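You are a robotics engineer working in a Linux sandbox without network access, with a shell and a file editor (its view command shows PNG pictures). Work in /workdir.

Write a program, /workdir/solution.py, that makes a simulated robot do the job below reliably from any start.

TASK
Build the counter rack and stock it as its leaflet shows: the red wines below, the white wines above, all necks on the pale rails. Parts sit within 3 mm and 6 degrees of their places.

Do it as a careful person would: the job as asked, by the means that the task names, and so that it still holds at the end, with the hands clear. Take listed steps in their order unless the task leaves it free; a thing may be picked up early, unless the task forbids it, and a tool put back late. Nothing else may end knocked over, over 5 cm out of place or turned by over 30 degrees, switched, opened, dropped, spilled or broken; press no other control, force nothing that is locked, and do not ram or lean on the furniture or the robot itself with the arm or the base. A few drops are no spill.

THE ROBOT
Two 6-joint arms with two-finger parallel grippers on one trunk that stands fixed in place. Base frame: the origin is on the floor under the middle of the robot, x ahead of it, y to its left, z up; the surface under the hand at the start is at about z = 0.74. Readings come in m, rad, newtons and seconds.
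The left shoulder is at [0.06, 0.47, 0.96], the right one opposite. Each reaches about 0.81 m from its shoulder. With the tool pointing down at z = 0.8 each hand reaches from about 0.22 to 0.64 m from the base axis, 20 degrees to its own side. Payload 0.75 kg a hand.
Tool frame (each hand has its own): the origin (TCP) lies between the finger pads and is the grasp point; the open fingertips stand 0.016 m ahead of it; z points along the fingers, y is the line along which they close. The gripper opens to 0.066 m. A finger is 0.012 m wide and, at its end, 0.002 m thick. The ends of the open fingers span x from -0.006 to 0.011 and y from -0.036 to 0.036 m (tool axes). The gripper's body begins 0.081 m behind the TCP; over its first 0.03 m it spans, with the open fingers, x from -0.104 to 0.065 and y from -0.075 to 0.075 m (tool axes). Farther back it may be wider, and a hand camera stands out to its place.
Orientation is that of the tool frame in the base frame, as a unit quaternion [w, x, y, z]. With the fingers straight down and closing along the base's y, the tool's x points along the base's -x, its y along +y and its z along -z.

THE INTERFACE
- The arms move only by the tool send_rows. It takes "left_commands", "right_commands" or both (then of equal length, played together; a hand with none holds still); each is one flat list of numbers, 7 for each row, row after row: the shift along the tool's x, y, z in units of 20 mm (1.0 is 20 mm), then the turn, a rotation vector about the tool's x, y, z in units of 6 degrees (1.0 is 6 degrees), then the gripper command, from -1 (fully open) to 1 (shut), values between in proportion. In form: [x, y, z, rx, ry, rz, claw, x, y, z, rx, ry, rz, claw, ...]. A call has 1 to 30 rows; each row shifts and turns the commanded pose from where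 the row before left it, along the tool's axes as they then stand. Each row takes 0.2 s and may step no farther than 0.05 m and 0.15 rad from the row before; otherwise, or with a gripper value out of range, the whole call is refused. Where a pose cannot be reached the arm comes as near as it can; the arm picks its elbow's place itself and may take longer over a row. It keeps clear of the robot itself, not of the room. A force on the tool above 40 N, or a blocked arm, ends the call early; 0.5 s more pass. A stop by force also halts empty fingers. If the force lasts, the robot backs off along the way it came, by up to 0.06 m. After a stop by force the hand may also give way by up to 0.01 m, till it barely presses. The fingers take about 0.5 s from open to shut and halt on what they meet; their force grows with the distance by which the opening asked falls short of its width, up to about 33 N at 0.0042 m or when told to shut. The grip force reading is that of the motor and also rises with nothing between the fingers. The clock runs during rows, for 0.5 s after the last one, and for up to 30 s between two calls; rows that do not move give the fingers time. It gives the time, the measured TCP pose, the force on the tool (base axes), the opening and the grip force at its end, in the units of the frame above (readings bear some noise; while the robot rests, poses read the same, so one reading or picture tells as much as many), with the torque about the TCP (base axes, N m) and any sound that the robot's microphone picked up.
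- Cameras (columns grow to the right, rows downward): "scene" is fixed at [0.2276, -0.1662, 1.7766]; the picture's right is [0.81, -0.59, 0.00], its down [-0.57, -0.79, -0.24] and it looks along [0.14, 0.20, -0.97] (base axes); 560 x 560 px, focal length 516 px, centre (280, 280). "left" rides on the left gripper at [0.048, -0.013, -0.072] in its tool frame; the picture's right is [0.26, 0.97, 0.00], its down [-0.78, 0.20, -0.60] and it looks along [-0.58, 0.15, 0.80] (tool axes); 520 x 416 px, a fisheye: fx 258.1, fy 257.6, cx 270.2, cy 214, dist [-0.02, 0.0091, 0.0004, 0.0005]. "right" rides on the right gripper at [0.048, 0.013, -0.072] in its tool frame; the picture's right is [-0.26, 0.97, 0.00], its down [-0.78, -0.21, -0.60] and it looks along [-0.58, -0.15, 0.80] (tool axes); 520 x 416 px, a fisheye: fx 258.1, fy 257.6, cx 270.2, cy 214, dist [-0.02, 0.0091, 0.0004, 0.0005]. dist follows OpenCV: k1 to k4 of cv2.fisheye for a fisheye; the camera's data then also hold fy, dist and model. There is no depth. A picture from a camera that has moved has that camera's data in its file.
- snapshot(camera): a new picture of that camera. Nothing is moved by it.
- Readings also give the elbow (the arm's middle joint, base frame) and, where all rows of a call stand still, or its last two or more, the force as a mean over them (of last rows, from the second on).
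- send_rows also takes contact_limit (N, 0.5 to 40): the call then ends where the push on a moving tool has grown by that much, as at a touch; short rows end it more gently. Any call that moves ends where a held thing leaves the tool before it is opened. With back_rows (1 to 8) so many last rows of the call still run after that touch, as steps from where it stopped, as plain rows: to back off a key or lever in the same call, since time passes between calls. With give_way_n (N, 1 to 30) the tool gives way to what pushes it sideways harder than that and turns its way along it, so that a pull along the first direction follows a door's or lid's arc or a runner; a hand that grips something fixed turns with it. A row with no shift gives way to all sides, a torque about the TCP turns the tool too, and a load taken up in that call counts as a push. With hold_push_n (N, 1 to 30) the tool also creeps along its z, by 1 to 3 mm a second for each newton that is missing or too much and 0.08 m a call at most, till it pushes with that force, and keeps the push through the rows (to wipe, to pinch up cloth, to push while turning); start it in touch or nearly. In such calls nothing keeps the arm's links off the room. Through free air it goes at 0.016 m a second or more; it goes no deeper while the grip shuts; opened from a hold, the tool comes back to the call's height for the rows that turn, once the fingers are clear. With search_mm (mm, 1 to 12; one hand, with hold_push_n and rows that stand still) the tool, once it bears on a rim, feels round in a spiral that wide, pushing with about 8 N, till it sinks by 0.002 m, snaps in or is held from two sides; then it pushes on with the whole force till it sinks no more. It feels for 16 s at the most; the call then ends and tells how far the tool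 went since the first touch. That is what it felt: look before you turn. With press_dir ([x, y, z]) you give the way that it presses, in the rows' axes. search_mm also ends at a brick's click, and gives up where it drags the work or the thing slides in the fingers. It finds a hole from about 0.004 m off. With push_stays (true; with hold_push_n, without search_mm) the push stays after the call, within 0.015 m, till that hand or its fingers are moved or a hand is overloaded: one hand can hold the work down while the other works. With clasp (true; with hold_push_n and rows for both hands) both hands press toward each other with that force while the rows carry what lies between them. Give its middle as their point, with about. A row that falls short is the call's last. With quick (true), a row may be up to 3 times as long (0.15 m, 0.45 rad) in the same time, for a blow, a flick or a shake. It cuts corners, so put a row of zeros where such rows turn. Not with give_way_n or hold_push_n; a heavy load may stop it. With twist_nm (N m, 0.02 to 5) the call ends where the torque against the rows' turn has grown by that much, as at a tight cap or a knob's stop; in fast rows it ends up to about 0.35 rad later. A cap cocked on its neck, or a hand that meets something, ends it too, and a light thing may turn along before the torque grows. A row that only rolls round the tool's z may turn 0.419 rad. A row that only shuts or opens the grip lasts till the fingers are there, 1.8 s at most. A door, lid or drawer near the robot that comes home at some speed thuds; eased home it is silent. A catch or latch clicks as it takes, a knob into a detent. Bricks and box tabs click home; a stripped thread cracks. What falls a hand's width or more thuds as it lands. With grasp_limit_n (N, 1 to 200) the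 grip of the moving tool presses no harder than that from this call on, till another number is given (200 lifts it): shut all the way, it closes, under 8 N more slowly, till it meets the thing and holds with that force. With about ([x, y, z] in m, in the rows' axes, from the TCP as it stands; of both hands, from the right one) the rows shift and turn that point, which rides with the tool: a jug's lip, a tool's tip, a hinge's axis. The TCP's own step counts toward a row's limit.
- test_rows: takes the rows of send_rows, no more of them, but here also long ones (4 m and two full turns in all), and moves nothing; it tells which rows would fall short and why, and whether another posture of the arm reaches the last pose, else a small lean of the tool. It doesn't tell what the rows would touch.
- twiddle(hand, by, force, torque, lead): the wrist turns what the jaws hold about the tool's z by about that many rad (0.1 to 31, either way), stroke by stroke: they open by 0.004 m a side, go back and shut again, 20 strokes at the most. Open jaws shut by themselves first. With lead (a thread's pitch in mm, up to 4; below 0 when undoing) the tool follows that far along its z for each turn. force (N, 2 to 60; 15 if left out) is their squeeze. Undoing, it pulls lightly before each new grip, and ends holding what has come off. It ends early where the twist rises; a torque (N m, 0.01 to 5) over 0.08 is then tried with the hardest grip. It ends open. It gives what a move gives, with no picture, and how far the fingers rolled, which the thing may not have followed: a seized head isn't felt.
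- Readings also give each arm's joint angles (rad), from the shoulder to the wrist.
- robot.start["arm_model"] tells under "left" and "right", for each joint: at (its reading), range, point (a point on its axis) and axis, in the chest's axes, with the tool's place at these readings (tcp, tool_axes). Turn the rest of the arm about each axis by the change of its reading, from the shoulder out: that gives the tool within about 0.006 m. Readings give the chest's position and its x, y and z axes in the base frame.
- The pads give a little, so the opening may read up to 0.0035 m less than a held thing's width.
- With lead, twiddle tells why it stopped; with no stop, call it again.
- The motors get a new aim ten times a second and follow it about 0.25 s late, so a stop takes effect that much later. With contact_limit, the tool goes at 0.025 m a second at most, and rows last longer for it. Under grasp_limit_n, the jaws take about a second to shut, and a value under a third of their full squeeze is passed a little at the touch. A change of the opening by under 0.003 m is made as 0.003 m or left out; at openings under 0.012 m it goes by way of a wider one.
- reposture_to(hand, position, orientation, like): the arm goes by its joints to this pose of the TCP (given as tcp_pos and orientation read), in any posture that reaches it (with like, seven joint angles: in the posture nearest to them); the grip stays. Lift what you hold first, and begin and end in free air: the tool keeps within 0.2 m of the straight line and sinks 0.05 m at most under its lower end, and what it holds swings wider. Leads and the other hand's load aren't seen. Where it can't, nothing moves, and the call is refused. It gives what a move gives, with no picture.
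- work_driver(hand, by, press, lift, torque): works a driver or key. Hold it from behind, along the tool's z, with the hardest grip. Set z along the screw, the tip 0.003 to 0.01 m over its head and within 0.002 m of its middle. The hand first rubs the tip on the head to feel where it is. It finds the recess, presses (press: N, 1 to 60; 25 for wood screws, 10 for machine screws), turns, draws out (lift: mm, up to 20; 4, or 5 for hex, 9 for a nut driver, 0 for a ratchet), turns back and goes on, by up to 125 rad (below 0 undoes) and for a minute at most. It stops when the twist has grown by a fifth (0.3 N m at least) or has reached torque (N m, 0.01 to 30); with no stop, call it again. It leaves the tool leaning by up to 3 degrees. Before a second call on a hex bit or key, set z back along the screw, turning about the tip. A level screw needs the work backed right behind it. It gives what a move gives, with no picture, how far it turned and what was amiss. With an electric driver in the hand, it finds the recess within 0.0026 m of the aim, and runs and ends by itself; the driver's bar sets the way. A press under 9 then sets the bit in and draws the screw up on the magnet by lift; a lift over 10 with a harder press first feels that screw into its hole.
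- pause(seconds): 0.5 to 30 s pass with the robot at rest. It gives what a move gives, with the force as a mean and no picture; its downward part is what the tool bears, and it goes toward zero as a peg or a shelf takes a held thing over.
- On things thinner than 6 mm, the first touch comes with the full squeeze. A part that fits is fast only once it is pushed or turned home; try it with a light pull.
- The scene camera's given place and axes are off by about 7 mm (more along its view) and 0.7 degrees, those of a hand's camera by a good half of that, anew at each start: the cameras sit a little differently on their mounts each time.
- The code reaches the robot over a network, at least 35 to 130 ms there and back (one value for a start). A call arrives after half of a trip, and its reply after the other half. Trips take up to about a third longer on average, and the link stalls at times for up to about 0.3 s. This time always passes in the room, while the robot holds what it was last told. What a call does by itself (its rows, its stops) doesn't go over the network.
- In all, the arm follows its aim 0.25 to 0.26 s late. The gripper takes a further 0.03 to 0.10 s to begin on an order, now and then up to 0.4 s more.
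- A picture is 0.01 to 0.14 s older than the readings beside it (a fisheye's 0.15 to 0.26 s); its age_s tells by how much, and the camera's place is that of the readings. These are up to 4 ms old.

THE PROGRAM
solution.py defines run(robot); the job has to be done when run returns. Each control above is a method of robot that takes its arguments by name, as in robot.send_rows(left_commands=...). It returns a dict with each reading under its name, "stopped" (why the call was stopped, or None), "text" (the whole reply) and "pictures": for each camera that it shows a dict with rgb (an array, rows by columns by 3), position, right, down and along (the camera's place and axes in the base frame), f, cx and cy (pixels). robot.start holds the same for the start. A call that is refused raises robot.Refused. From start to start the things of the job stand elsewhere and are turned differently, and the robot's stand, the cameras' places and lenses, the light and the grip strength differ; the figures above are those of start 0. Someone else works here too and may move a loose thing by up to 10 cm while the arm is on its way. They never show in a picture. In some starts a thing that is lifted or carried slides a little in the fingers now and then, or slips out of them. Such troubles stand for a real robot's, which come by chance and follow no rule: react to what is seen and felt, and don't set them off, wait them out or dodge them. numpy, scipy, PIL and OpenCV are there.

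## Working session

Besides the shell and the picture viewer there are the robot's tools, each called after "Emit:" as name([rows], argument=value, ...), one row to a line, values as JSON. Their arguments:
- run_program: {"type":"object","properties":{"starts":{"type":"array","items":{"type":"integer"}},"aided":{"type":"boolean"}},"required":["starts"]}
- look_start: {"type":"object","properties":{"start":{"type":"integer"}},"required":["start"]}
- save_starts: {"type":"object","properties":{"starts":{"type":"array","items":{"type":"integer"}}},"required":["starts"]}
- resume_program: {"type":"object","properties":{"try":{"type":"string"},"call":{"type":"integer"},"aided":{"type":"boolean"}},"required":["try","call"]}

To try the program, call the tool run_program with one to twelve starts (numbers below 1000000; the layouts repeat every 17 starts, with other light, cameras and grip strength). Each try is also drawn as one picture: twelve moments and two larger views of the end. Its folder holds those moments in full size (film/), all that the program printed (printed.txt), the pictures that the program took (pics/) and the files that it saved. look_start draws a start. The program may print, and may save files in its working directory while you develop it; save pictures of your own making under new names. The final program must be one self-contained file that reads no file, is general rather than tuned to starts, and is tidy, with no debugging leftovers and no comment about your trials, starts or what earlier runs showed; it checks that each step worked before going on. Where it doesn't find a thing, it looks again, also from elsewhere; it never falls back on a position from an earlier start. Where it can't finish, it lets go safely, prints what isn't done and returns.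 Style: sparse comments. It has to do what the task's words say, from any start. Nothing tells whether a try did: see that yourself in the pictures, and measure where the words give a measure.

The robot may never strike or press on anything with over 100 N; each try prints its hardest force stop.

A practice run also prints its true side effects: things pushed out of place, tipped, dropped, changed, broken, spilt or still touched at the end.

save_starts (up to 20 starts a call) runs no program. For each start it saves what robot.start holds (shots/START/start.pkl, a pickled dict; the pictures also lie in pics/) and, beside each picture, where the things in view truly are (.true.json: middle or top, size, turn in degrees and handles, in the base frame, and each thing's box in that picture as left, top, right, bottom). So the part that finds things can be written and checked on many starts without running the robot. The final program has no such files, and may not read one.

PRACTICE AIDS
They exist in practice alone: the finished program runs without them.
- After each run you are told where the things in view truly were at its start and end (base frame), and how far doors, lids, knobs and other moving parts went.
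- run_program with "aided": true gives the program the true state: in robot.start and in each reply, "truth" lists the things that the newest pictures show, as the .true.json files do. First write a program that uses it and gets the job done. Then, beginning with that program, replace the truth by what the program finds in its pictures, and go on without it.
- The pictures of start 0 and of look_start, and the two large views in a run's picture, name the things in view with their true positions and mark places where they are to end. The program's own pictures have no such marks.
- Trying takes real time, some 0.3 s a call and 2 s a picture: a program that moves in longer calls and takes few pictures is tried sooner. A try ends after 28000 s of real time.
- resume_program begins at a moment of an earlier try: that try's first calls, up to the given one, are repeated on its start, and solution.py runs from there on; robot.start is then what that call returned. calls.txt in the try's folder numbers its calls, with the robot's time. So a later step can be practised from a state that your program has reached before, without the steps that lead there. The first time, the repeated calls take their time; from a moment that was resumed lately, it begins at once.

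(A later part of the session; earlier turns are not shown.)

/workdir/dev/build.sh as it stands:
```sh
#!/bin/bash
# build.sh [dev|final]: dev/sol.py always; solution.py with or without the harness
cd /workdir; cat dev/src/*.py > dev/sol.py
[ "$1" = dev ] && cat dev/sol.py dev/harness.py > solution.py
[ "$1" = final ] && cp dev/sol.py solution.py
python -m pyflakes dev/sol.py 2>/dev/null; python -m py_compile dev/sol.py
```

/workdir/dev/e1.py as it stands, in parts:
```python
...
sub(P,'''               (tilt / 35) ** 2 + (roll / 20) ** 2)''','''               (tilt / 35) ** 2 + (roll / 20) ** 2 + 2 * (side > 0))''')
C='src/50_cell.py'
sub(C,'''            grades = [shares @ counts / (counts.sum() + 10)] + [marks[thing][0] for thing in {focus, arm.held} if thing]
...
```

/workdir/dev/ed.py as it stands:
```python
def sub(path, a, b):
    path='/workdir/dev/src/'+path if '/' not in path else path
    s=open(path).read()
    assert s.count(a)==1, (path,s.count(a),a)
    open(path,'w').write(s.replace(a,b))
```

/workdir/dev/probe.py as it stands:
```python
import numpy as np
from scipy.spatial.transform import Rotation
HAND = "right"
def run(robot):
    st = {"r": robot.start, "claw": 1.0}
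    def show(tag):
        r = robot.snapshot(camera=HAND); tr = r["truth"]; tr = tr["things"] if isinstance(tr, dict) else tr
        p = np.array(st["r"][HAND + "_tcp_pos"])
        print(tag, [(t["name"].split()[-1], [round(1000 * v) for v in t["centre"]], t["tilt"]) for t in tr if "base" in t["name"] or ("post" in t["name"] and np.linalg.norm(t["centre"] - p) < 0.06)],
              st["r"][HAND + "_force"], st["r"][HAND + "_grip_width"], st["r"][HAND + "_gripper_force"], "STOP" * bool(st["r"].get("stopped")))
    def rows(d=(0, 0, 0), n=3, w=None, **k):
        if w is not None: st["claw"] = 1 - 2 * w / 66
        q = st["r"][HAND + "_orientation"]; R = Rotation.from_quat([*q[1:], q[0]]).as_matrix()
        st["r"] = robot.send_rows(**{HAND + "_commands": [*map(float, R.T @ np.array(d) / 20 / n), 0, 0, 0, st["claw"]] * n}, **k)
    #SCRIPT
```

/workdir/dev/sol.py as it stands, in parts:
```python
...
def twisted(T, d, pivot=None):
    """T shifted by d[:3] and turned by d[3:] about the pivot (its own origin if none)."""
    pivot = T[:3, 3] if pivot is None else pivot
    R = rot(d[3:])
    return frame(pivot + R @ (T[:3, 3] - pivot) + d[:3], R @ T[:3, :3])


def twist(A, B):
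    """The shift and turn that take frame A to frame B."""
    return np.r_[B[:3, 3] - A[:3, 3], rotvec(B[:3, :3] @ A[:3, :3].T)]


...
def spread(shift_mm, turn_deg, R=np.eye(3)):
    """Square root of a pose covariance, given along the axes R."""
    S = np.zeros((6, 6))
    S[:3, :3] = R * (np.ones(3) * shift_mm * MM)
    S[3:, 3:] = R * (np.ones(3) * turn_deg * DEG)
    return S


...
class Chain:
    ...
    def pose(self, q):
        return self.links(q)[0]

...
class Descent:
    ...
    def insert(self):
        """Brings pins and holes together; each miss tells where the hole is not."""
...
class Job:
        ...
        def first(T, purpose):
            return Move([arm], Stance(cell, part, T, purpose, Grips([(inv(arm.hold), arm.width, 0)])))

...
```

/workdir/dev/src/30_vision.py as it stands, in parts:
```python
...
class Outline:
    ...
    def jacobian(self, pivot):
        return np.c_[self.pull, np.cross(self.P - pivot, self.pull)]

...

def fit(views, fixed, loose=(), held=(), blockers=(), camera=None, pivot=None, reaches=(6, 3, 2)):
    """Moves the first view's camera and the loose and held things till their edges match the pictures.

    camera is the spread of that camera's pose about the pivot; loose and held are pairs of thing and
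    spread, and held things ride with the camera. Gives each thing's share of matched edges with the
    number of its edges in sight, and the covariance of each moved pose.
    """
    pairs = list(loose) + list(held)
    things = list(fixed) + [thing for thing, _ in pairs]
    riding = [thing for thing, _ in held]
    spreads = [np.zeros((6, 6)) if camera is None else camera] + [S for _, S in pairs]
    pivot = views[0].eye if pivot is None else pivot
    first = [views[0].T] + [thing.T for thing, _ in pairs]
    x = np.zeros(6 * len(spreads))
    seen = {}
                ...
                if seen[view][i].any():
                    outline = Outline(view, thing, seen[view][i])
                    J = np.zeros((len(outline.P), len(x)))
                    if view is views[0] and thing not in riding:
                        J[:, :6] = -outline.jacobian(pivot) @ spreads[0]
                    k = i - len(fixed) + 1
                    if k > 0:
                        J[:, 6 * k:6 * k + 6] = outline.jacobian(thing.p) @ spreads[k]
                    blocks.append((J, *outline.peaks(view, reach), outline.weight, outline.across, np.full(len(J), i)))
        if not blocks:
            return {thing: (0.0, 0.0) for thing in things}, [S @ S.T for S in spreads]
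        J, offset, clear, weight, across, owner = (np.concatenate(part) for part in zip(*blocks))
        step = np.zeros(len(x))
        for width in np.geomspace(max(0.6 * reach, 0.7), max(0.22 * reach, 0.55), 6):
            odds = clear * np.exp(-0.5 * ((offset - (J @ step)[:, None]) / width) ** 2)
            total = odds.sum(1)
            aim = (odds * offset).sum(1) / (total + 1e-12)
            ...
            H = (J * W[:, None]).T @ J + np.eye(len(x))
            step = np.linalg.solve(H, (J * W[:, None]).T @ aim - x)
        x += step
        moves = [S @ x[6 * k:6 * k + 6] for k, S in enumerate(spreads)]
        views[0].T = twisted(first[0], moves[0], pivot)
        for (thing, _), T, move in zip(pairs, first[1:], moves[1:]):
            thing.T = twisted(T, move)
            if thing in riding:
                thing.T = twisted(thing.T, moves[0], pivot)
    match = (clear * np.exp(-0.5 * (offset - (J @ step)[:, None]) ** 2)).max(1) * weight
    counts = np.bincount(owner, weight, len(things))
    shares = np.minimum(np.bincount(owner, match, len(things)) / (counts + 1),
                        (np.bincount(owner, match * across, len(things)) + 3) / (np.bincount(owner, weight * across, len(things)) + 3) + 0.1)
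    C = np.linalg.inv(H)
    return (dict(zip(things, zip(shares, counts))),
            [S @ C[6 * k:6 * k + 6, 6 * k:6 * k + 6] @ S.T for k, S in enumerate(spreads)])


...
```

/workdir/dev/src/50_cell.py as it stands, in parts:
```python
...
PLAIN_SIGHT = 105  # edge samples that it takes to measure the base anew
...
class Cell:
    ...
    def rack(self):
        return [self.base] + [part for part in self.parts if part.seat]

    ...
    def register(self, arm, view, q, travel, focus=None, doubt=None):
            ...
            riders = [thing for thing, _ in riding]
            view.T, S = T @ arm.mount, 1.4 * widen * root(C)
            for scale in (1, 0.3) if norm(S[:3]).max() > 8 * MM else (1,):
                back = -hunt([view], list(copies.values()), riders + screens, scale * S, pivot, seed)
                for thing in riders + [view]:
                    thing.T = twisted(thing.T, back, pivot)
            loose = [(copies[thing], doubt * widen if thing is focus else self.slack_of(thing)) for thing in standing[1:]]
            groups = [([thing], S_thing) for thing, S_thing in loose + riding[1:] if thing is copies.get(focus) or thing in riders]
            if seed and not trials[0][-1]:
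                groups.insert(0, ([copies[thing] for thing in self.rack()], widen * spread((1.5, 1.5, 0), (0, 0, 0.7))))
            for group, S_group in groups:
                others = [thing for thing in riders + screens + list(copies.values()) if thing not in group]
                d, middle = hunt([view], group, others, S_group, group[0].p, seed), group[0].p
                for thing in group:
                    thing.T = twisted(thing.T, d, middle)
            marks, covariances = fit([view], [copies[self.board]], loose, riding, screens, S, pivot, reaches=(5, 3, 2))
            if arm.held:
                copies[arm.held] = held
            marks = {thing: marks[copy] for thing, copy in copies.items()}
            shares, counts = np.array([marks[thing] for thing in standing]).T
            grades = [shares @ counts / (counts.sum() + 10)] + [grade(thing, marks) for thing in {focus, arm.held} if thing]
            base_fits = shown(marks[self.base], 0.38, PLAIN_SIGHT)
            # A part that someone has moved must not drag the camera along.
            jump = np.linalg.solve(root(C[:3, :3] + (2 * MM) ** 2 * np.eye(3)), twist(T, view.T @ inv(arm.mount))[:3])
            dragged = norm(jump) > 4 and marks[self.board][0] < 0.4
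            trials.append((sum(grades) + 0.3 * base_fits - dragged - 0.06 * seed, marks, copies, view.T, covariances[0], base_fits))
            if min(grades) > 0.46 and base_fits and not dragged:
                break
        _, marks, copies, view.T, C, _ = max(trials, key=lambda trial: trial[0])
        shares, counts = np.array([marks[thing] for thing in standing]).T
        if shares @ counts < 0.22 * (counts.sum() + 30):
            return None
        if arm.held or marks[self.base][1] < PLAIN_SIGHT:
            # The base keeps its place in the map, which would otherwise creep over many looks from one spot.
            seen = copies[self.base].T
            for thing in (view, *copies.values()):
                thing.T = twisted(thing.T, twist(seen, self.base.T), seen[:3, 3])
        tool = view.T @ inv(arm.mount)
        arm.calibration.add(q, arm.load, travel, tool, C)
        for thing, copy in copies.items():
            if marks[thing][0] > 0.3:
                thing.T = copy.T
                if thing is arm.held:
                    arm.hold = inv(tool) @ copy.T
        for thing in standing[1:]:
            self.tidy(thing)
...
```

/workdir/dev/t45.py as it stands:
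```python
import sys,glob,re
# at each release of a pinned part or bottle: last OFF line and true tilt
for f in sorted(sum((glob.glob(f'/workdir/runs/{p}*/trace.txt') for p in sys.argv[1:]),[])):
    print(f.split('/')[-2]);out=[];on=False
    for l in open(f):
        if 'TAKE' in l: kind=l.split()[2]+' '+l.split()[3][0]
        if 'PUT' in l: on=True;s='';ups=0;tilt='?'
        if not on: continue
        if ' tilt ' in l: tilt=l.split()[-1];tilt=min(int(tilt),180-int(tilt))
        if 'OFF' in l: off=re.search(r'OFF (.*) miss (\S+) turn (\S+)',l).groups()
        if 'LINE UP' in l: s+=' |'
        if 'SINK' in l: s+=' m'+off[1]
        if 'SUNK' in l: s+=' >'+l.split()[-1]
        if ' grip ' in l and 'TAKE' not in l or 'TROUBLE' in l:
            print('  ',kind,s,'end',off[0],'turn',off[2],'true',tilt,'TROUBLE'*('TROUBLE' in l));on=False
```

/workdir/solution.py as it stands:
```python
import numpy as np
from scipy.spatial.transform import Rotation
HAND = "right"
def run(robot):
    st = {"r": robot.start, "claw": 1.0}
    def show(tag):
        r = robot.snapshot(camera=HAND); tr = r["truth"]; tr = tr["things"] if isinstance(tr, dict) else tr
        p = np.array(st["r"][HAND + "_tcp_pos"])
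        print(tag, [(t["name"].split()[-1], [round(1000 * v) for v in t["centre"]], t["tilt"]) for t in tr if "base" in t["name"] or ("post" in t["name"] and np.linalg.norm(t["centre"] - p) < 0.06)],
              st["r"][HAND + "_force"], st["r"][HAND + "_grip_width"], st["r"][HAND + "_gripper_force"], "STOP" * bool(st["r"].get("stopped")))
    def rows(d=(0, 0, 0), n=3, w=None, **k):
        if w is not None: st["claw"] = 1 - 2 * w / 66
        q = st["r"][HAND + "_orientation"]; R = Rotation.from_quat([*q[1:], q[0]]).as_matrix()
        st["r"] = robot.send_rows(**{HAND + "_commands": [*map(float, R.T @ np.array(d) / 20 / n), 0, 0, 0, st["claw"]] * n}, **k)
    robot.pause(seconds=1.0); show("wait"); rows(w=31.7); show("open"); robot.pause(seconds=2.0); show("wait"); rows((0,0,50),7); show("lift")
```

```bash
cd /workdir/dev; python t45.py 032 | cut -c1-200
```

```text
032_start208
   red l  | m0.5 >2.2 end [0.3 -0.6 0.5 0.3 -0.3 2.2] turn 0.9 true 90 
   red r  | m1.6 >1.5 end [0.8 -0.6 1.0 0.8 -0.4 1.5] turn 0.3 true 90 
   red l  | m0.7 >0.5 end [-0.6 0.8 0.1 -0.6 0.4 0.5] turn 0.3 true 90 
   post l  | m1.5 >0.5 | m1.9 >0.3 end [-0.2 0.1 0.3] turn 0.6 true 1 
   post r  | m0.3 >14.5 | m0.8 >-0.1 | m1.0 >0.5 end [0.6 -0.4 0.5] turn 1.1 true 1 
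   post r  | m1.9 >0.2 end [-0.3 -0.1 0.2] turn 1.1 true 1 
   post l  | m1.9 >-0.6 end [0.2 0.1 -0.6] turn 0.1 true 0 
   dark l  | m0.3 >-0.3 end [-0.9 -0.2 -0.3 -0.3 -0.2 -0.4] turn 0.2 true 1 
   pale r  | m1.1 >-0.3 end [0.4 0.3 -0.6 0.6 0.3 -0.3] turn 0.3 true 1 
   white r  | m0.4 >1.9 | m1.8 >1.5 end [0.6 -0.3 0.4 0.6 0.1 1.5] turn 0.6 true 90 
   white r  | m0.8 >0.7 end [0.2 0.2 0.3 0.2 0.2 0.7] turn 0.2 true 90 
032_start209
   red l  | m0.6 >1.5 end [-0.0 -0.2 0.6 -0.0 0.3 1.5] turn 0.5 true 90 
   red r  | m1.8 >2.0 end [-0.3 -0.7 0.0 -0.3 0.4 2.0] turn 1.1 true 90 
   red l  | m0.7 >1.7 end [0.5 -0.5 0.4 0.5 0.5 1.7] turn 0.8 true 90 
   post l  | m0.4 >0.2 | m0.7 >0.6 | m1.2 >0.4 | m0.7 >0.0 | m1.3 >0.1 | m0.8 >0.2 | m1.3 >0.4 end [-0.3 0.3 0.4] turn 0.6 true 4 
   post r  | m0.4 >0.9 | m1.0 >0.6 | m1.1 >0.5 end [0.2 0.4 0.5] turn 0.3 true 0 
   post l  | m0.2 >0.6 end [-0.1 0.0 0.6] turn 0.3 true 0 
   post r  | m1.3 >0.1 end [-0.3 -0.1 0.1] turn 1.1 true 1 
   red r  | m0.6 >1.6 end [0.6 0.0 1.6 0.6 0.1 1.0] turn 0.3 true 90 
   post r  | m0.4 >0.6 end [-0.6 -0.2 0.6] turn 0.7 true 1 
   post r  | m0.6 >1.3 end [-0.2 -0.5 1.3] turn 0.8 true 1 
032_start210
   red l  | m1.4 >1.0 end [-1.0 -0.4 1.0 -1.0 -0.0 0.6] turn 0.3 true 90 
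   red l  | m0.5 >0.4 end [0.6 -0.3 0.4 0.6 0.0 -0.1] turn 0.3 true 90 
   post r  | m1.4 >0.8 end [0.1 0.2 0.8] turn 0.1 true 0 
   post l  | m1.7 >0.3 | m1.1 >0.6 end [0.2 -0.0 0.6] turn 1.2 true 1 
   post r  | m2.5 >1.0 end [-0.3 0.2 1.0] turn 0.6 true 1 
   red r  | m1.2 >3.5 end [0.7 -1.5 0.8 0.6 -0.2 3.5] turn 1.5 true 90 
   post l  | m1.8 >1.0 end [-0.0 -0.1 1.0] turn 0.4 true 1 
   post r  | m0.4 >0.1 end [0.2 0.3 0.1] turn 0.1 true 0 
032_start211
   post r  | m1.0 >0.5 end [-0.0 0.2 0.5] turn 0.9 true 1 
   red l  | m1.2 >1.7 end [-0.4 -0.3 1.7 -0.4 0.6 0.5] turn 0.8 true 90 
   red r  | m1.2 >1.5 end [0.2 0.1 1.5 0.2 0.7 0.9] turn 0.4 true 90 
   post r  | m1.1 >0.4 | m1.8 >-0.2 end [-0.1 -0.2 -0.2] turn 0.2 true 0 
   post r  | m2.0 >0.7 | m1.1 >0.4 | m1.9 >0.4 end [0.2 -0.2 0.4] turn 0.5 true 1 
   post l  | m1.9 >-0.1 end [0.1 0.1 -0.1] turn 0.6 true 1 
   post r  | m0.8 >0.4 end [-0.8 0.1 0.4] turn 1.0 true 1 
   pale r  | m1.5 >13.0 | m1.1 >0.1 end [-0.4 -0.9 0.1 -0.3 -0.9 -0.6] turn 0.2 true 0 
   pale r  | m0.8 >0.7 end [-0.1 -0.2 0.3 0.1 -0.2 0.7] turn 0.2 true 0 
   pale r  | m1.1 end [0.6 0.2 16.3 0.3 0.2 14.2] turn 0.7 true 1 TROUBLE
   pale r  | m0.8 >-0.7 end [-1.0 -0.6 -0.7 -1.9 -0.4 -1.4] turn 0.4 true 1 
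   red r  | m1.0 >2.0 end [-0.1 0.4 -0.0 -0.1 0.0 2.0] turn 1.0 true 90 
   post r  | m1.0 >0.5 end [0.7 -0.8 0.5] turn 0.0 true 0 
032_start212
   red l  | m1.1 >1.4 end [0.5 -1.0 0.6 0.5 -0.5 1.4] turn 0.5 true 90 
   red l  | m0.5 >0.6 | m0.7 >0.5 end [-0.4 -0.2 0.5 -0.4 0.2 -0.5] turn 0.5 true 90 
   post r  | m0.4 >0.7 end [0.1 0.4 0.7] turn 1.0 true 1 
   post r  | m1.8 >0.8 | m1.7 >13.9 | m2.3 >0.9 end [-0.0 0.2 0.9] turn 0.6 true 1 
   post r  | m1.0 >-0.2 end [-0.1 -0.2 -0.2] turn 0.4 true 0 
   post r  | m0.4 >11.1 | m0.9 >0.1 end [-0.0 -0.8 0.1] turn 0.5 true 1 
   dark l  | m1.4 >0.6 end [0.7 -0.2 0.6 0.7 -0.2 -0.8] turn 0.5 true 1 
   pale r  | m0.7 >-0.3 end [0.3 0.0 -0.3 0.3 0.0 -0.6] turn 0.1 true 0 
   white r  | m0.5 >1.3 end [-0.2 0.1 0.4 -0.1 -0.1 1.3] turn 0.5 true 90 
   white r  | m1.7 >1.1 end [-0.2 -0.0 0.3 -0.2 0.1 1.1] turn 0.4 true 90 
032_start213
   post r  | m1.3 >-0.5 end [-0.2 0.3 -0.5] turn 0.6 true 0 
   red l  | m0.8 >1.7 end [0.6 0.0 0.4 0.6 -0.3 1.7] turn 0.6 true 90 
   red r  | m0.1 >1.3 end [-0.2 -0.3 0.9 -0.2 0.1 1.3] turn 0.3 true 90 
   red l  | m0.8 >1.2 end [0.1 -0.2 0.7 0.1 0.0 1.2] turn 0.3 true 90 
   post r  | m1.0 >0.6 | m1.6 >0.4 end [0.1 0.1 0.4] turn 0.8 true 1 
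   post l  | m1.5 >0.4 end [-0.2 -0.4 0.4] turn 0.3 true 0 
   post r  | m1.7 >0.5 end [-0.5 0.0 0.5] turn 0.4 true 1 
   post l  | m1.3 >0.4 | m1.7 >0.4 | m1.8 >0.1 end [0.3 0.3 0.1] turn 0.8 true 1 
   dark l  | m1.7 >0.2 end [-0.6 -0.7 0.2 -0.7 -0.7 -0.5] turn 0.2 true 0 
   pale r  | m1.5 >0.2 end [0.1 0.8 0.2 0.2 0.8 -0.6] turn 0.3 true 0 
   white r  | m1.3 >0.6 end [0.2 -0.2 0.6 0.2 0.0 0.5] turn 0.1 true 90 
   white r  | m0.6 >0.7 end [0.3 0.4 0.7 0.3 0.7 0.4] turn 0.2 true 90 
032_start214
   post r  | m0.2 >-0.8 end [-0.0 0.3 -0.8] turn 1.0 true 0 
   red l  | m1.2 >1.3 end [0.4 0.3 1.1 0.4 0.0 1.3] turn 0.1 true 90 
   red r  | m0.7 >1.7 end [0.2 -0.3 0.9 0.2 0.0 1.7] turn 0.4 true 90 
   red l  | m0.7 >5.2 end [0.7 0.1 1.3 0.8 -1.3 5.2] turn 2.1 true 90 
   post r  | m0.4 >1.0 | m0.1 >0.9 end [-0.1 -0.0 0.9] turn 1.1 true 1 
   post l  | m1.3 >0.5 end [0.3 -0.6 0.5] turn 0.5 true 0 
   post r  | m1.4 >-0.8 end [0.1 0.1 -0.8] turn 0.2 true 1 
   post l  | m0.9 >0.4 end [0.2 0.3 0.4] turn 0.9 true 1 
   dark l  | m1.6 >13.8 | m1.7 >12.8 | m0.7 >1.0 end [-0.2 -0.7 1.0 -0.4 -0.7 -0.6] turn 0.5 true 1 
   pale r  | m0.7 >0.6 end [-0.3 -0.4 0.6 -0.0 -0.4 -0.8] turn 0.4 true 1 
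   white r  | m0.3 >1.8 end [0.7 0.7 1.8 0.7 0.7 0.7] turn 0.6 true 90 
   white r  | m0.1 >1.0 end [0.1 0.0 0.4 0.1 0.2 1.0] turn 0.3 true 90 
032_start215
   red l  | m0.2 >0.9 end [0.6 -0.9 0.3 0.6 -0.4 0.9] turn 0.4 true 90 
   red l  | m1.2 >0.0 end [0.3 -0.3 0.0 0.3 0.0 -0.6] turn 0.4 true 90 
   post r  | m0.6 >0.7 end [-0.1 -0.2 0.7] turn 1.0 true 2 TROUBLE
   red r  | m0.5 >1.6 end [-0.1 0.0 1.0 -0.0 -0.8 1.6] turn 0.5 true 90 
   post l  | m1.6 >0.4 end [0.3 -0.5 0.4] turn 0.2 true 0 
   post l  | m1.2 >0.5 | m1.1 >0.9 | m1.2 >0.7 end [0.1 -0.1 0.7] turn 0.9 true 1 
   post r  | m1.2 >0.7 end [-0.2 0.2 0.7] turn 0.4 true 1 
```

```bash
cd /workdir/runs; for r in 016_start35 017_start35 018_start35 033_* 034_*; do echo "== $r"; ls $r | tr '\n' ' '; echo; tail -n 12 $r/calls.txt | cut -c1-200; head -c 1500 $r/printed.txt; done; cat ../dev/probe.sh; grep -l grasp_limit ../dev/*.py ../dev/src*/*.py
```

```text
== 016_start35
calls.txt film.png printed.txt solution.py 
224 363.9 s snapshot
225 363.9 s snapshot
226 365.7 s send_rows
227 365.8 s snapshot
228 367.4 s pause
229 367.5 s snapshot
230 368.5 s send_rows
231 368.6 s snapshot
232 369.5 s send_rows
233 369.6 s snapshot
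234 370.6 s send_rows
235 370.7 s snapshot
start 0.0 [('post', [477, -12, 812], 0), ('post', [363, -13, 813], 5), ('base', [419, -100, 770], 0)]
opened 0.0 [('post', [389, 14, 786], 26), ('post', [362, -25, 792], 39), ('post', [442, 32, 759], 90), ('base', [406, -87, 770], 0)]
waited 0.0 [('post', [402, 7, 771], 90), ('post', [362, -24, 792], 38), ('post', [442, 32, 759], 90), ('base', [406, -87, 770], 0)]
lift 0.0 [('post', [402, 7, 771], 90), ('post', [362, -24, 792], 38), ('post', [442, 32, 759], 90), ('base', [406, -87, 770], 0)]
lift 0.0 [('post', [402, 7, 771], 90), ('post', [362, -24, 792], 38), ('post', [442, 32, 759], 90), ('base', [406, -87, 770], 0)]
lift 0.0 [('post', [402, 7, 771], 90), ('post', [362, -24, 792], 38), ('post', [442, 32, 759], 90), ('base', [406, -87, 770], 0)]
== 017_start35
calls.txt film.png printed.txt solution.py 
227 369.1 s send_rows
228 369.2 s snapshot
229 370.4 s send_rows
230 370.5 s snapshot
231 372.1 s send_rows
232 372.2 s snapshot
233 373.4 s send_rows
234 373.5 s snapshot
235 374.7 s send_rows
236 374.7 s snapshot
237 375.9 s send_rows
238 376.0 s snapshot
waited [([363, -13, 813], 5), ([419, -100, 770], 0)] ([3.0, -2.5, 3.9], 0.0168, 31.3, [361.4, -16.7, 824.6])
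13 [([363, -13, 813], 5), ([419, -100, 770], 0)] ([-3.6, 4.7, 0.5], 0.0172, 19.5, [361.4, -16.7, 824.6])
16 [([363, -13, 813], 5), ([419, -100, 770], 0)] ([-3.6, 4.3, 0.0], 0.0175, 6.9, [361.4, -16.7, 824.6])
19 [([364, -20, 813], 0), ([434, -99, 770], 0)] ([-0.5, -1.1, 0.0], 0.0187, 0.0, [361.7, -16.6, 824.6])
22 [([364, -20, 812], 0), ([434, -99, 770], 0)] ([-0.4, 0.6, -0.3], 0.0218, 0.0, [360.9, -17.1, 824.6])
25 [([364, -20, 812], 0), ([434, -99, 770], 0)] ([0.1, 0.3, -0.8], 0.0246, 0.0, [360.9, -17.1, 824.6])
32 [([364, -20, 812], 0), ([434, -99, 770], 0)] ([-0.3, -0.4, -0.2], 0.0316, 0.0, [360.9, -17.1, 824.6])
== 018_start35
calls.txt film.png printed.txt solution.py 
375 507.2 s send_rows
376 508.2 s send_rows
377 509.2 s send_rows
378 510.2 s send_rows
379 511.1 s send_rows
380 512.1 s send_rows
381 513.1 s send_rows
382 514.1 s send_rows
383 515.1 s send_rows
384 515.1 s snapshot
385 516.5 s send_rows
386 516.6 s snapshot
boom {'name': 'brass rack post', 'centre': [0.358, -0.017, 0.812], 'size': [0.018, 0.018, 0.071], 'yaw': 24.0, 'tilt': 0, 'foot_top_z': [0.777, 0.848]} [0.417, -0.105, 0.77]
[(straight,(2,813)),(open,(0,812)),[h,3,(5,819),(1,813)],[h,3,(2,816),(6,813)],[h,6,(0,819),(6,813)],[h,6,(1,819),(0,812)],[h,6,(4,821),(1,813)],[h,9,(1,824)]]
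== 033_start210
calls.txt film film.png pics printed.txt solution.py 
217 285.6 s send_rows
218 285.7 s snapshot
219 286.9 s send_rows
220 287.0 s snapshot
221 288.6 s pause
222 288.7 s snapshot
223 290.1 s send_rows
224 290.1 s snapshot
225 292.7 s pause
226 292.8 s snapshot
227 294.8 s send_rows
228 294.9 s snapshot
wait [('post', [361, -90, 813], 1), ('base', [419, 0, 770], 0)] [2.3, 2.1, 2.4] 0.0167 31.3 
open [('post', [362, -89, 812], 0), ('base', [419, 0, 770], 0)] [2.9, 1.8, 0.8] 0.0319 0.0 
wait [('post', [362, -89, 812], 0), ('base', [419, 0, 770], 0)] [2.9, 1.8, 0.8] 0.0319 0.0 
lift [('post', [362, -89, 812], 0), ('base', [419, 0, 770], 0)] [-0.1, -0.4, -7.4] 0.0319 0.0 
== 034_start215
calls.txt film film.png pics printed.txt solution.py 
103 159.5 s send_rows
104 159.7 s snapshot
105 160.9 s send_rows
106 160.9 s snapshot
107 162.5 s pause
108 162.6 s snapshot
109 163.9 s send_rows
110 164.0 s snapshot
111 166.5 s pause
112 166.6 s snapshot
113 168.6 s send_rows
114 168.6 s snapshot
wait [('post', [427, -89, 813], 2), ('base', [369, 0, 770], 0)] [-7.3, -4.7, 3.9] 0.0168 33.6 
open [('post', [426, -89, 812], 0), ('base', [369, 0, 770], 0)] [-11.1, -5.2, 3.5] 0.0318 0.1 
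wait [('post', [426, -89, 812], 0), ('base', [369, 0, 770], 0)] [-11.1, -5.2, 3.5] 0.0318 0.1 
lift [('post', [426, -89, 812], 0), ('base', [369, 0, 770], 0)] [12.4, 7.0, -5.8] 0.0318 0.0 
#!/bin/bash
python - "$@" <<'P'
import sys
s=open('/workdir/dev/probe.py').read().replace('#SCRIPT',sys.argv[1])
if len(sys.argv)>2: s=s.replace('HAND = "right"','HAND = "left"')
open('/workdir/solution.py','w').write(s)
P
../dev/exp1.py
```

```bash
cd /workdir/runs; for s in 210 215 211 209; do echo "== $s"; n=$(grep -n "TROUBLE" 032_start$s/trace.txt | head -1 | cut -d: -f1); sed -n "$((n-13)),$((n))p" 032_start$s/trace.txt | cut -c1-230; done; grep -h TEXT 03[0-2]*/trace.txt | cut -c8- | sort | uniq -c | sort -rn | head
```

```text
== 210
 286.9    follow 1 miss [-0.0 -0.1 -0.0] [0 0 0 0 0 -2] F [2 2 2] w 16.7
 286.9 look 90 c220 r 0.2s d[-0.2 -0.3 0.0][-0.0 0.1 -0.1] board 0.69 base 0.64/136 held 0.70/82 slid[0.0 -0.0 -0.0][0.0 0.1 0.0] err[0.2 0.7 0.4] tilt 1
 286.9   OFF [-0.3 0.2 1.0] miss 0.7 turn 0.6 aside [0.0 0.0]
 286.9   RESTED lean [-0.4 -0.3]
 286.9   SUNK 1.0
 288.6 grip 31.7 -> 31.9
 290.8 TEXT heard: thud
 290.8    follow 7 miss [-0.6 0.2 1.5] [0 -4 1 3 1 -1] F [-0 -0 -7] w 31.9
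 290.8 look 91 c223 r 0.9s d[-0.1 -0.6 -3.4][0.1 -0.7 0.1] board 0.63 base 0.31/177 focus 0.39/80 moved[-2.5 -0.0 -8.5] err[-54.0 -71.0 6.0] tilt 88
 290.8 JUDGE post [-10.0 -14.4 -8.5] 10.4 deg NOT SEATED
 290.8 TAKE post right cost 0.4 [0.348 -0.097 0.804] -> [0.357 -0.082 0.813] grip [3 0 13] tool z [0.09 0.22 -0.97] x [-0.92 -0.36 -0.16] 
 294.5    follow 7 miss [-0.3 0.8 0.6] [1 -2 2 3 -5 -6] F [2 2 5] w 31.9
 294.5 look 92 c225 r 0.9s d[0.1 -1.1 0.3][0.4 0.1 0.1] board 0.56 base 0.55/294 focus 0.34/79 moved[-0.9 1.9 -0.0] err[-58.2 -70.4 6.0] tilt 88
 294.5 TROUBLE the post part is not where it should be
== 215
 158.3 look 39 c102 r 0.2s d[-0.2 -0.0 0.3][0.0 0.0 0.0] board 0.76 base 0.56/262 held 0.68/68 slid[0.0 -0.0 -0.1][-0.1 0.3 -0.2] err[-1.0 -0.2 0.1] tilt 1
 158.3   OFF [0.7 0.0 10.6] miss 1.3 turn 0.2 aside [0.0 0.0]
 158.3   STEP 6.1 push 0.0
 159.5    follow 1 miss [-0.5 -0.2 -0.8] [0 2 0 0 2 -3] F [-3 -2 2] w 16.8
 159.5 look 40 c104 r 0.2s d[0.4 -0.3 0.1][0.0 -0.0 -0.1] board 0.74 base 0.57/261 held 0.70/62 slid[0.1 0.1 -0.1][0.0 -0.3 -0.3] err[-0.5 -0.7 -0.1] tilt 1
 159.5   OFF [-0.0 -0.3 5.4] miss 0.6 turn 0.6 aside [0.0 0.0]
 159.5   STEP 0.9 push 0.0
 160.9    follow 1 miss [0.3 -0.4 0.6] [-1 -1 0 -0 1 -4] F [-7 -4 4] w 16.8
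 160.9 look 41 c106 r 0.2s d[-0.1 -0.1 -0.9][-0.1 0.1 0.0] board 0.78 base 0.56/260 held 0.63/61 slid[-0.1 -0.1 0.0][0.0 -0.3 -0.0] err[-0.3 -0.7 0.2] tilt 2
 160.9   OFF [-0.1 -0.2 0.7] miss 0.3 turn 1.0 aside [0.0 0.0]
 160.9   RESTED lean [0.3 -0.6]
 160.9   SUNK 0.7
 162.1 STOPPED stopped in row 1 (right hand): the force on the tool passed its limit at 40 N (the readings are from after the stop); the commanded pose is now the measured one
 162.1 TROUBLE the right arm was stopped: the force on the tool passed its limit at 40 N (the readings are from after the stop)
== 211
 540.6   OFF [-0.1 -0.8 20.6 -0.4 -0.8 18.3] miss 1.6 turn 0.7 aside [0.0 0.0]
 540.6   STEP 16.1 push 0.0
 542.0    follow 1 miss [0.6 1.0 0.9] [0 -2 0 0 -5 -1] F [-3 -4 1] w 21.4
 542.0 look 191 c450 r 0.3s d[-0.2 -0.2 -0.5][-0.1 0.0 0.0] board 0.70 base 0.66/131 held 0.78/230 slid[-0.0 0.0 -0.1][-0.1 0.1 0.0] err[-0.6 -0.8 -0.4] tilt 0
 542.0   OFF [0.9 0.8 17.4 0.8 0.7 15.8] miss 2.1 turn 0.5 aside [0.0 0.0]
 542.0   STEP 15.5 push 0.0
 543.3    follow 1 miss [0.1 0.2 -0.2] [0 0 0 0 -1 0] F [-4 -5 0] w 21.4
 543.3 look 192 c452 r 0.3s d[-0.1 0.1 -0.0][0.0 -0.0 0.0] board 0.71 base 0.65/133 held 0.78/230 slid[-0.0 -0.0 0.1][0.1 -0.1 -0.0] err[0.0 -0.3 -0.7] tilt 1
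 543.3   OFF [0.6 0.2 16.3 0.3 0.2 14.2] miss 1.1 turn 0.7 aside [0.0 0.0]
 543.3   SINK
 543.3   STEP 11.7 push 0.0
 544.7    follow 1 miss [-0.0 -0.0 -0.2] [0 0 0 0 0 2] F [-3 -3 2] w 21.4
 544.7 look 193 c454 r 0.3s d[-0.1 0.1 0.1][0.0 0.0 0.0] board 0.70 base 0.65/136 held 0.78/230 slid[0.0 0.0 -0.0][0.0 0.0 0.0] err[-0.4 -0.7 -0.5] tilt 1
 544.7 TROUBLE the rack is not as it was
== 209
 310.3    follow 1 miss [-0.3 -0.0 0.1] [0 1 0 -1 2 2] F [-3 3 3] w 17.0
 310.3 look 112 c257 l 0.2s d[0.3 0.1 0.3][0.1 0.0 0.1] board 0.75 base 0.44/126 held 0.66/59 slid[0.0 -0.0 -0.2][-0.0 -1.0 0.0] err[-2.9 -2.6 0.1] tilt 4
 310.3   OFF [-0.3 -0.1 2.6] miss 0.7 turn 0.8 aside [0.0 0.0]
 310.3   STEP 0.0 push 0.4
 311.5    follow 1 miss [-0.4 -0.1 0.6] [0 -0 0 -2 3 -1] F [-4 5 5] w 17.0
 311.5 look 113 c259 l 0.2s d[0.1 0.3 -0.3][0.1 -0.0 -0.0] board 0.76 base 0.44/125 held 0.66/59 slid[0.1 -0.0 -0.0][0.1 0.1 -0.0] err[-2.9 -2.3 -0.1] tilt 4
 311.5   OFF [-0.3 0.3 0.4] miss 0.8 turn 0.6 aside [0.0 0.0]
 311.5   RESTED lean [-0.4 0.1]
 311.5   SUNK 0.4
 313.2 grip 32.0 -> 32.0
 315.4 TEXT heard: thud
 315.4    follow 7 miss [0.6 -0.6 1.8] [1 0 -4 -4 3 -5] F [1 -0 -7] w 32.0
 315.4 look 114 c262 l 0.6s d[-1.3 -1.7 0.4][-0.2 -0.4 -0.0] board 0.54 base 0.68/79 focus 0.17/93 moved[0.0 0.0 0.0] err[-57.8 52.1 16.5] tilt 90
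 315.4 TROUBLE the post part is not where it should be
      5 TEXT heard: thud
      2 TEXT heard: thud, thud
      1 TEXT heard: crash
```

```bash
cd /workdir/dev; cp -r src src_ctx9; cat > /tmp/e.py <<'E'
from ed import sub
sub('50_cell.py','''        if arm.held or marks[self.base][1] < PLAIN_SIGHT:
            # The base keeps its place in the map, which would otherwise creep over many looks from one spot.
            seen = copies[self.base].T
            for thing in (view, *copies.values()):
                thing.T = twisted(thing.T, twist(seen, self.base.T), seen[:3, 3])
''','')
E
PYTHONPATH=. python /tmp/e.py; ./build.sh dev; python t65.py 031_start202 102 170 6; python t65.py 032_start209 48 113 6
```

```text
102 [  0.77  87.03   0.58  65.26   0.71 138.04] cam [ 1.2 -0.6  0.1] base [-0.5 -0.4 -0. ] err [-1.1  0.6 -0.3]
108 [  0.63  77.7    0.51  73.87   0.69 139.02] cam [-0.  -0.6  0.4] base [-0.9 -2.5 -0. ] err [-0.1  0.8  0.5]
114 [  0.59  86.65   0.52  55.79   0.67 139.03] cam [ 0.1 -0.9 -0. ] base [-1.  -4.4 -0. ] err [-0.1  0.1  0.8]
120 [  0.61 106.02   0.52  78.8    0.65 146.07] cam [-0.2 -0.9 -0.5] base [-1.  -6.3 -0. ] err [-0.5  0.9  0.2]
126 [  0.58  94.55   0.51  79.87   0.65 147.04] cam [-0.2 -0.7  0.4] base [-1.1 -7.9 -0. ] err [0.3 0.8 0.3]
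132 [  0.61 103.76   0.55 101.09   0.67 190.23] cam [-0.  -0.6  0. ] base [-1.3 -9.3 -0. ] err [-0.6  0.7  0. ]
138 [  0.61 101.86   0.54  88.85   0.65 190.61] cam [-0.  -0.5 -0. ] base [ -1.5 -10.5  -0. ] err [0.4 0.8 0.5]
144 [  0.6  114.63   0.59 115.28   0.65 192.27] cam [ 0.4 -0.6 -0.5] base [ -1.5 -11.5  -0. ] err [-0.2  0.6  0.4]
150 [  0.56 124.07   0.64  68.     0.65 195.42] cam [ 0.  -1.5 -0.7] base [ -1.4 -12.3  -0. ] err [ 0.4 -0.2  0.9]
156 [  0.57 115.3    0.62  66.59   0.64 195.75] cam [ 0.2 -0.2  0.7] base [ -1.5 -13.   -0. ] err [0.5 0.1 0.9]
162 [  0.53 118.96   0.5   87.72   0.64 195.72] cam [-0.  -0.4 -0.8] base [ -1.6 -13.7  -0. ] err [0.6 0.4 1. ]
168 [  0.53 124.98   0.58 109.63   0.66 195.86] cam [ 0.1 -0.4 -0.1] base [ -1.7 -14.3  -0. ] err [-0.2  0.1  1.3]
48 [  0.69  37.4    0.67 120.01   0.68  70.66] cam [-0.3  0.1  0.2] base [-0.2  0.3 -0. ] err [-1.1 -0.7 -0.7]
54 [  0.76  19.     0.48 146.18   0.7   64.67] cam [-0.4  1.2 -1.6] base [-0.5  1.1 -0. ] err [-1.  -1.  -0.6]
60 [  0.78  23.     0.42 133.     0.69  72.27] cam [-0.2  0.3 -0.1] base [-0.5  1.3 -0. ] err [-0.5 -0.3 -0.4]
66 [  0.77  21.     0.48 138.42   0.66  70.66] cam [-0.3 -0.5 -0.6] base [-0.4  1.5 -0. ] err [-1.1 -1.2 -0.5]
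72 [  0.78  23.     0.43 133.39   0.71  70.66] cam [-0.1  0.   0.1] base [-0.4  1.6 -0. ] err [-0.2 -0.6 -0.3]
78 [  0.75  21.     0.48 138.97   0.66  71.26] cam [-0.3 -0.2 -0.5] base [-0.5  1.8 -0. ] err [-1.3 -0.9 -0.5]
84 [  0.73  23.     0.48 146.48   0.7   68.08] cam [-0.2  0.4 -0.5] base [-0.5  1.7 -0. ] err [-0.2 -0.7  0.3]
90 [  0.77  24.53   0.53 130.88   0.63  71.29] cam [-0.1 -0.6  0.9] base [-0.5  1.7 -0. ] err [ 0.1 -1.6  1.2]
96 [  0.77  20.     0.45 157.3    0.68  64.1 ] cam [ 0.1  0.1 -0.3] base [-0.4  1.2 -0. ] err [-0.5 -0.8 -0.1]
102 [  0.72  21.     0.5  134.02   0.67  72.3 ] cam [ 0.1 -0.2  0.2] base [-0.6  2.1 -0. ] err [-1.  -1.3 -0.6]
108 [  0.72  20.     0.59 124.86   0.63  73.06] cam [ 0.9 -0.8  3.3] base [-0.6  1.2 -0. ] err [ 0.9 -1.3  3.3]
```

```bash
cd /workdir/dev; cat > /tmp/e.py <<'E'
from ed import sub
sub('30_vision.py','def fit(views, fixed, loose=(), held=(), blockers=(), camera=None, pivot=None, reaches=(6, 3, 2)):','def fit(views, fixed, loose=(), held=(), blockers=(), camera=None, pivot=None, reaches=(6, 3, 2), borne=()):')
sub('30_vision.py','''    spread, and held things ride with the camera. Gives each thing's share of matched edges with the
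    number of its edges in sight, and the covariance of each moved pose.
''','''    spread. Held things ride with the camera, and borne ones with the first loose thing. Gives each thing's
    share of matched edges with the number of its edges in sight, and the covariance of each moved pose.
''')
sub('30_vision.py','''                    blocks.append((J,''','''                    if thing in borne:
                        J[:, 6:12] = outline.jacobian(first[1][:3, 3]) @ spreads[1]
                    blocks.append((J,''')
sub('30_vision.py','''                thing.T = twisted(thing.T, moves[0], pivot)
''','''                thing.T = twisted(thing.T, moves[0], pivot)
            if thing in borne:
                thing.T = twisted(thing.T, moves[1], first[1][:3, 3])
''')
sub('50_cell.py','''            marks, covariances = fit([view], [copies[self.board]], loose, riding, screens, S, pivot, reaches=(5, 3, 2))
''','''            marks, covariances = fit([view], [copies[self.board]], loose, riding, screens, S, pivot, (5, 3, 2), rack[1:])
''')
sub('50_cell.py','''            if seed and not trials[0][-1]:
                groups.insert(0, ([copies[thing] for thing in self.rack()], widen''','''            rack = [copies[thing] for thing in self.rack()]
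            if seed and not trials[0][-1]:
                groups.insert(0, (rack, widen''')
E
PYTHONPATH=. python /tmp/e.py; ./build.sh dev; python t65.py 031_start202 102 170 6; python t65.py 032_start209 48 113 6
```

```text
102 [  0.77  87.05   0.57  64.98   0.71 138.04] cam [ 1.1 -0.3  0.1] base [-0.4  0.1 -0. ] err [-1.3  0.5 -0.3]
108 [  0.64  80.42   0.5   74.69   0.7  138.04] cam [-0.  -0.1  0.3] base [-0.7  0.1 -0. ] err [-0.4  0.6  0.3]
114 [  0.65  84.54   0.52  54.81   0.67 139.06] cam [-0.1 -0.4 -0.1] base [-0.8 -0.  -0. ] err [-0.5 -0.3  0.5]
120 [  0.66 101.48   0.49  80.98   0.65 146.07] cam [-0.3 -0.4 -0.6] base [-1.  -0.2 -0. ] err [-1.   0.8 -0.2]
126 [  0.65  95.44   0.51  77.14   0.65 146.05] cam [-0.1 -0.2  0.5] base [-0.9 -0.2 -0. ] err [-0.2  0.5 -0.1]
132 [  0.65  99.01   0.48  91.31   0.65 155.41] cam [-0.1 -0.1 -0. ] base [-1.  -0.3 -0. ] err [-1.   0.6 -0.4]
138 [  0.69 107.06   0.54  88.65   0.65 190.61] cam [ 0.2 -0.1  0.1] base [-0.9 -0.  -0. ] err [-0.1  0.7  0.2]
144 [  0.68 115.7    0.59 115.9    0.65 192.27] cam [ 0.3  0.3 -0.5] base [-1.  -0.2 -0. ] err [-0.6  0.3  0.1]
150 [  0.69 122.21   0.65  67.06   0.65 195.42] cam [ 0.1 -0.5 -0.8] base [-0.9 -0.2 -0. ] err [-0.1 -0.5  0.3]
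156 [  0.69 116.25   0.61  72.09   0.64 195.74] cam [0.2 0.4 0.5] base [-0.9 -0.3 -0. ] err [-0.1  0.2  0.1]
162 [  0.6  120.37   0.51  89.17   0.64 195.72] cam [-0.1 -0.5 -0.6] base [-0.9 -1.  -0. ] err [-0.3  0.1  0.1]
168 [  0.64 129.38   0.6  110.11   0.66 195.86] cam [ 0.2 -0.3 -0.2] base [-0.9 -1.8 -0. ] err [-0.9  0.1  0.4]
48 [  0.69  37.1    0.67 120.02   0.68  70.66] cam [-0.4 -0.2  0.2] base [-0.3 -0.1 -0. ] err [-1.2 -0.7 -0.7]
54 [  0.77  19.     0.48 145.65   0.7   64.68] cam [-0.7  0.5 -1.8] base [-0.5 -0.5 -0. ] err [-0.7 -0.8 -0.5]
60 [  0.77  23.     0.42 132.98   0.69  72.28] cam [ 0.   0.4 -0.1] base [-0.3 -0.9 -0. ] err [-0.2  0.  -0.3]
66 [  0.77  21.     0.48 138.41   0.66  70.65] cam [-0.2 -0.5 -0.5] base [-0.3 -0.9 -0. ] err [-1.  -0.9 -0.4]
72 [  0.78  22.     0.43 135.04   0.7   71.27] cam [-0.1 -0.   0.1] base [-0.3 -1.2 -0. ] err [-0.2 -0.7 -0.3]
78 [  0.76  22.     0.49 139.98   0.67  71.29] cam [-0.1 -0.3 -0.4] base [-0.4 -1.3 -0. ] err [-1.2 -0.6 -0.4]
84 [  0.75  23.     0.48 146.49   0.7   68.06] cam [-0.2  0.3 -0.5] base [-0.4 -1.8 -0. ] err [-0.4 -0.7  0.3]
90 [  0.77  23.84   0.53 132.41   0.62  72.3 ] cam [ 0.1 -0.5  1. ] base [-0.4 -2.  -0. ] err [ 0.1 -1.5  1.3]
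96 [  0.77  20.     0.45 157.3    0.67  67.02] cam [ 0.1  0.2 -0.3] base [-0.1 -2.1 -0. ] err [-0.6 -0.9 -0. ]
102 [  0.72  22.     0.5  133.72   0.68  72.33] cam [-0.  -0.2  0.1] base [-0.4 -1.6 -0. ] err [-1.2 -1.3 -0.5]
108 [  0.76  21.29   0.59 124.87   0.63  75.  ] cam [ 1.  -1.   3.4] base [-0.1 -1.9 -0. ] err [ 0.8 -1.4  3.4]
```

```bash
cd /workdir/dev; (timeout 560 python t67.py 031_start20{0,1,3,4,5,6,7} | tail -n 14 > /tmp/a.txt) & (timeout 560 python t67.py 032_start2{08,09,10,12,13,14,15} | tail -n 7 > /tmp/b.txt); wait; cat /tmp/a.txt /tmp/b.txt
```

```text
032_start209 184 post [2.5 2.  0.2 2.4 1.9 0.3] [  0.79  48.31   0.62 265.24   0.7   86.29]
032_start209 185 post [ 2.4  1.9 -0.1  2.4  1.9  0. ] [  0.72  44.68   0.62 256.25   0.7   86.28]
032_start209 224 post [-2.5  2.1  0.2 -2.7  2.3  0.2] [  0.82 200.21   0.64 130.63   0.74  85.  ]
032_start209 225 post [-2.6  1.4  1.1 -2.8  1.6  1.1] [  0.83 202.82   0.63 130.13   0.74  85.  ]
032_start209 226 post [-2.4  1.9  0.6 -2.6  2.2  0.6] [  0.84 188.47   0.63 121.75   0.75  86.  ]
032_start209 227 post [-2.6  1.5  0.9 -2.9  1.7  1. ] [  0.84 185.31   0.63 119.51   0.73  86.  ]
032_start209
```

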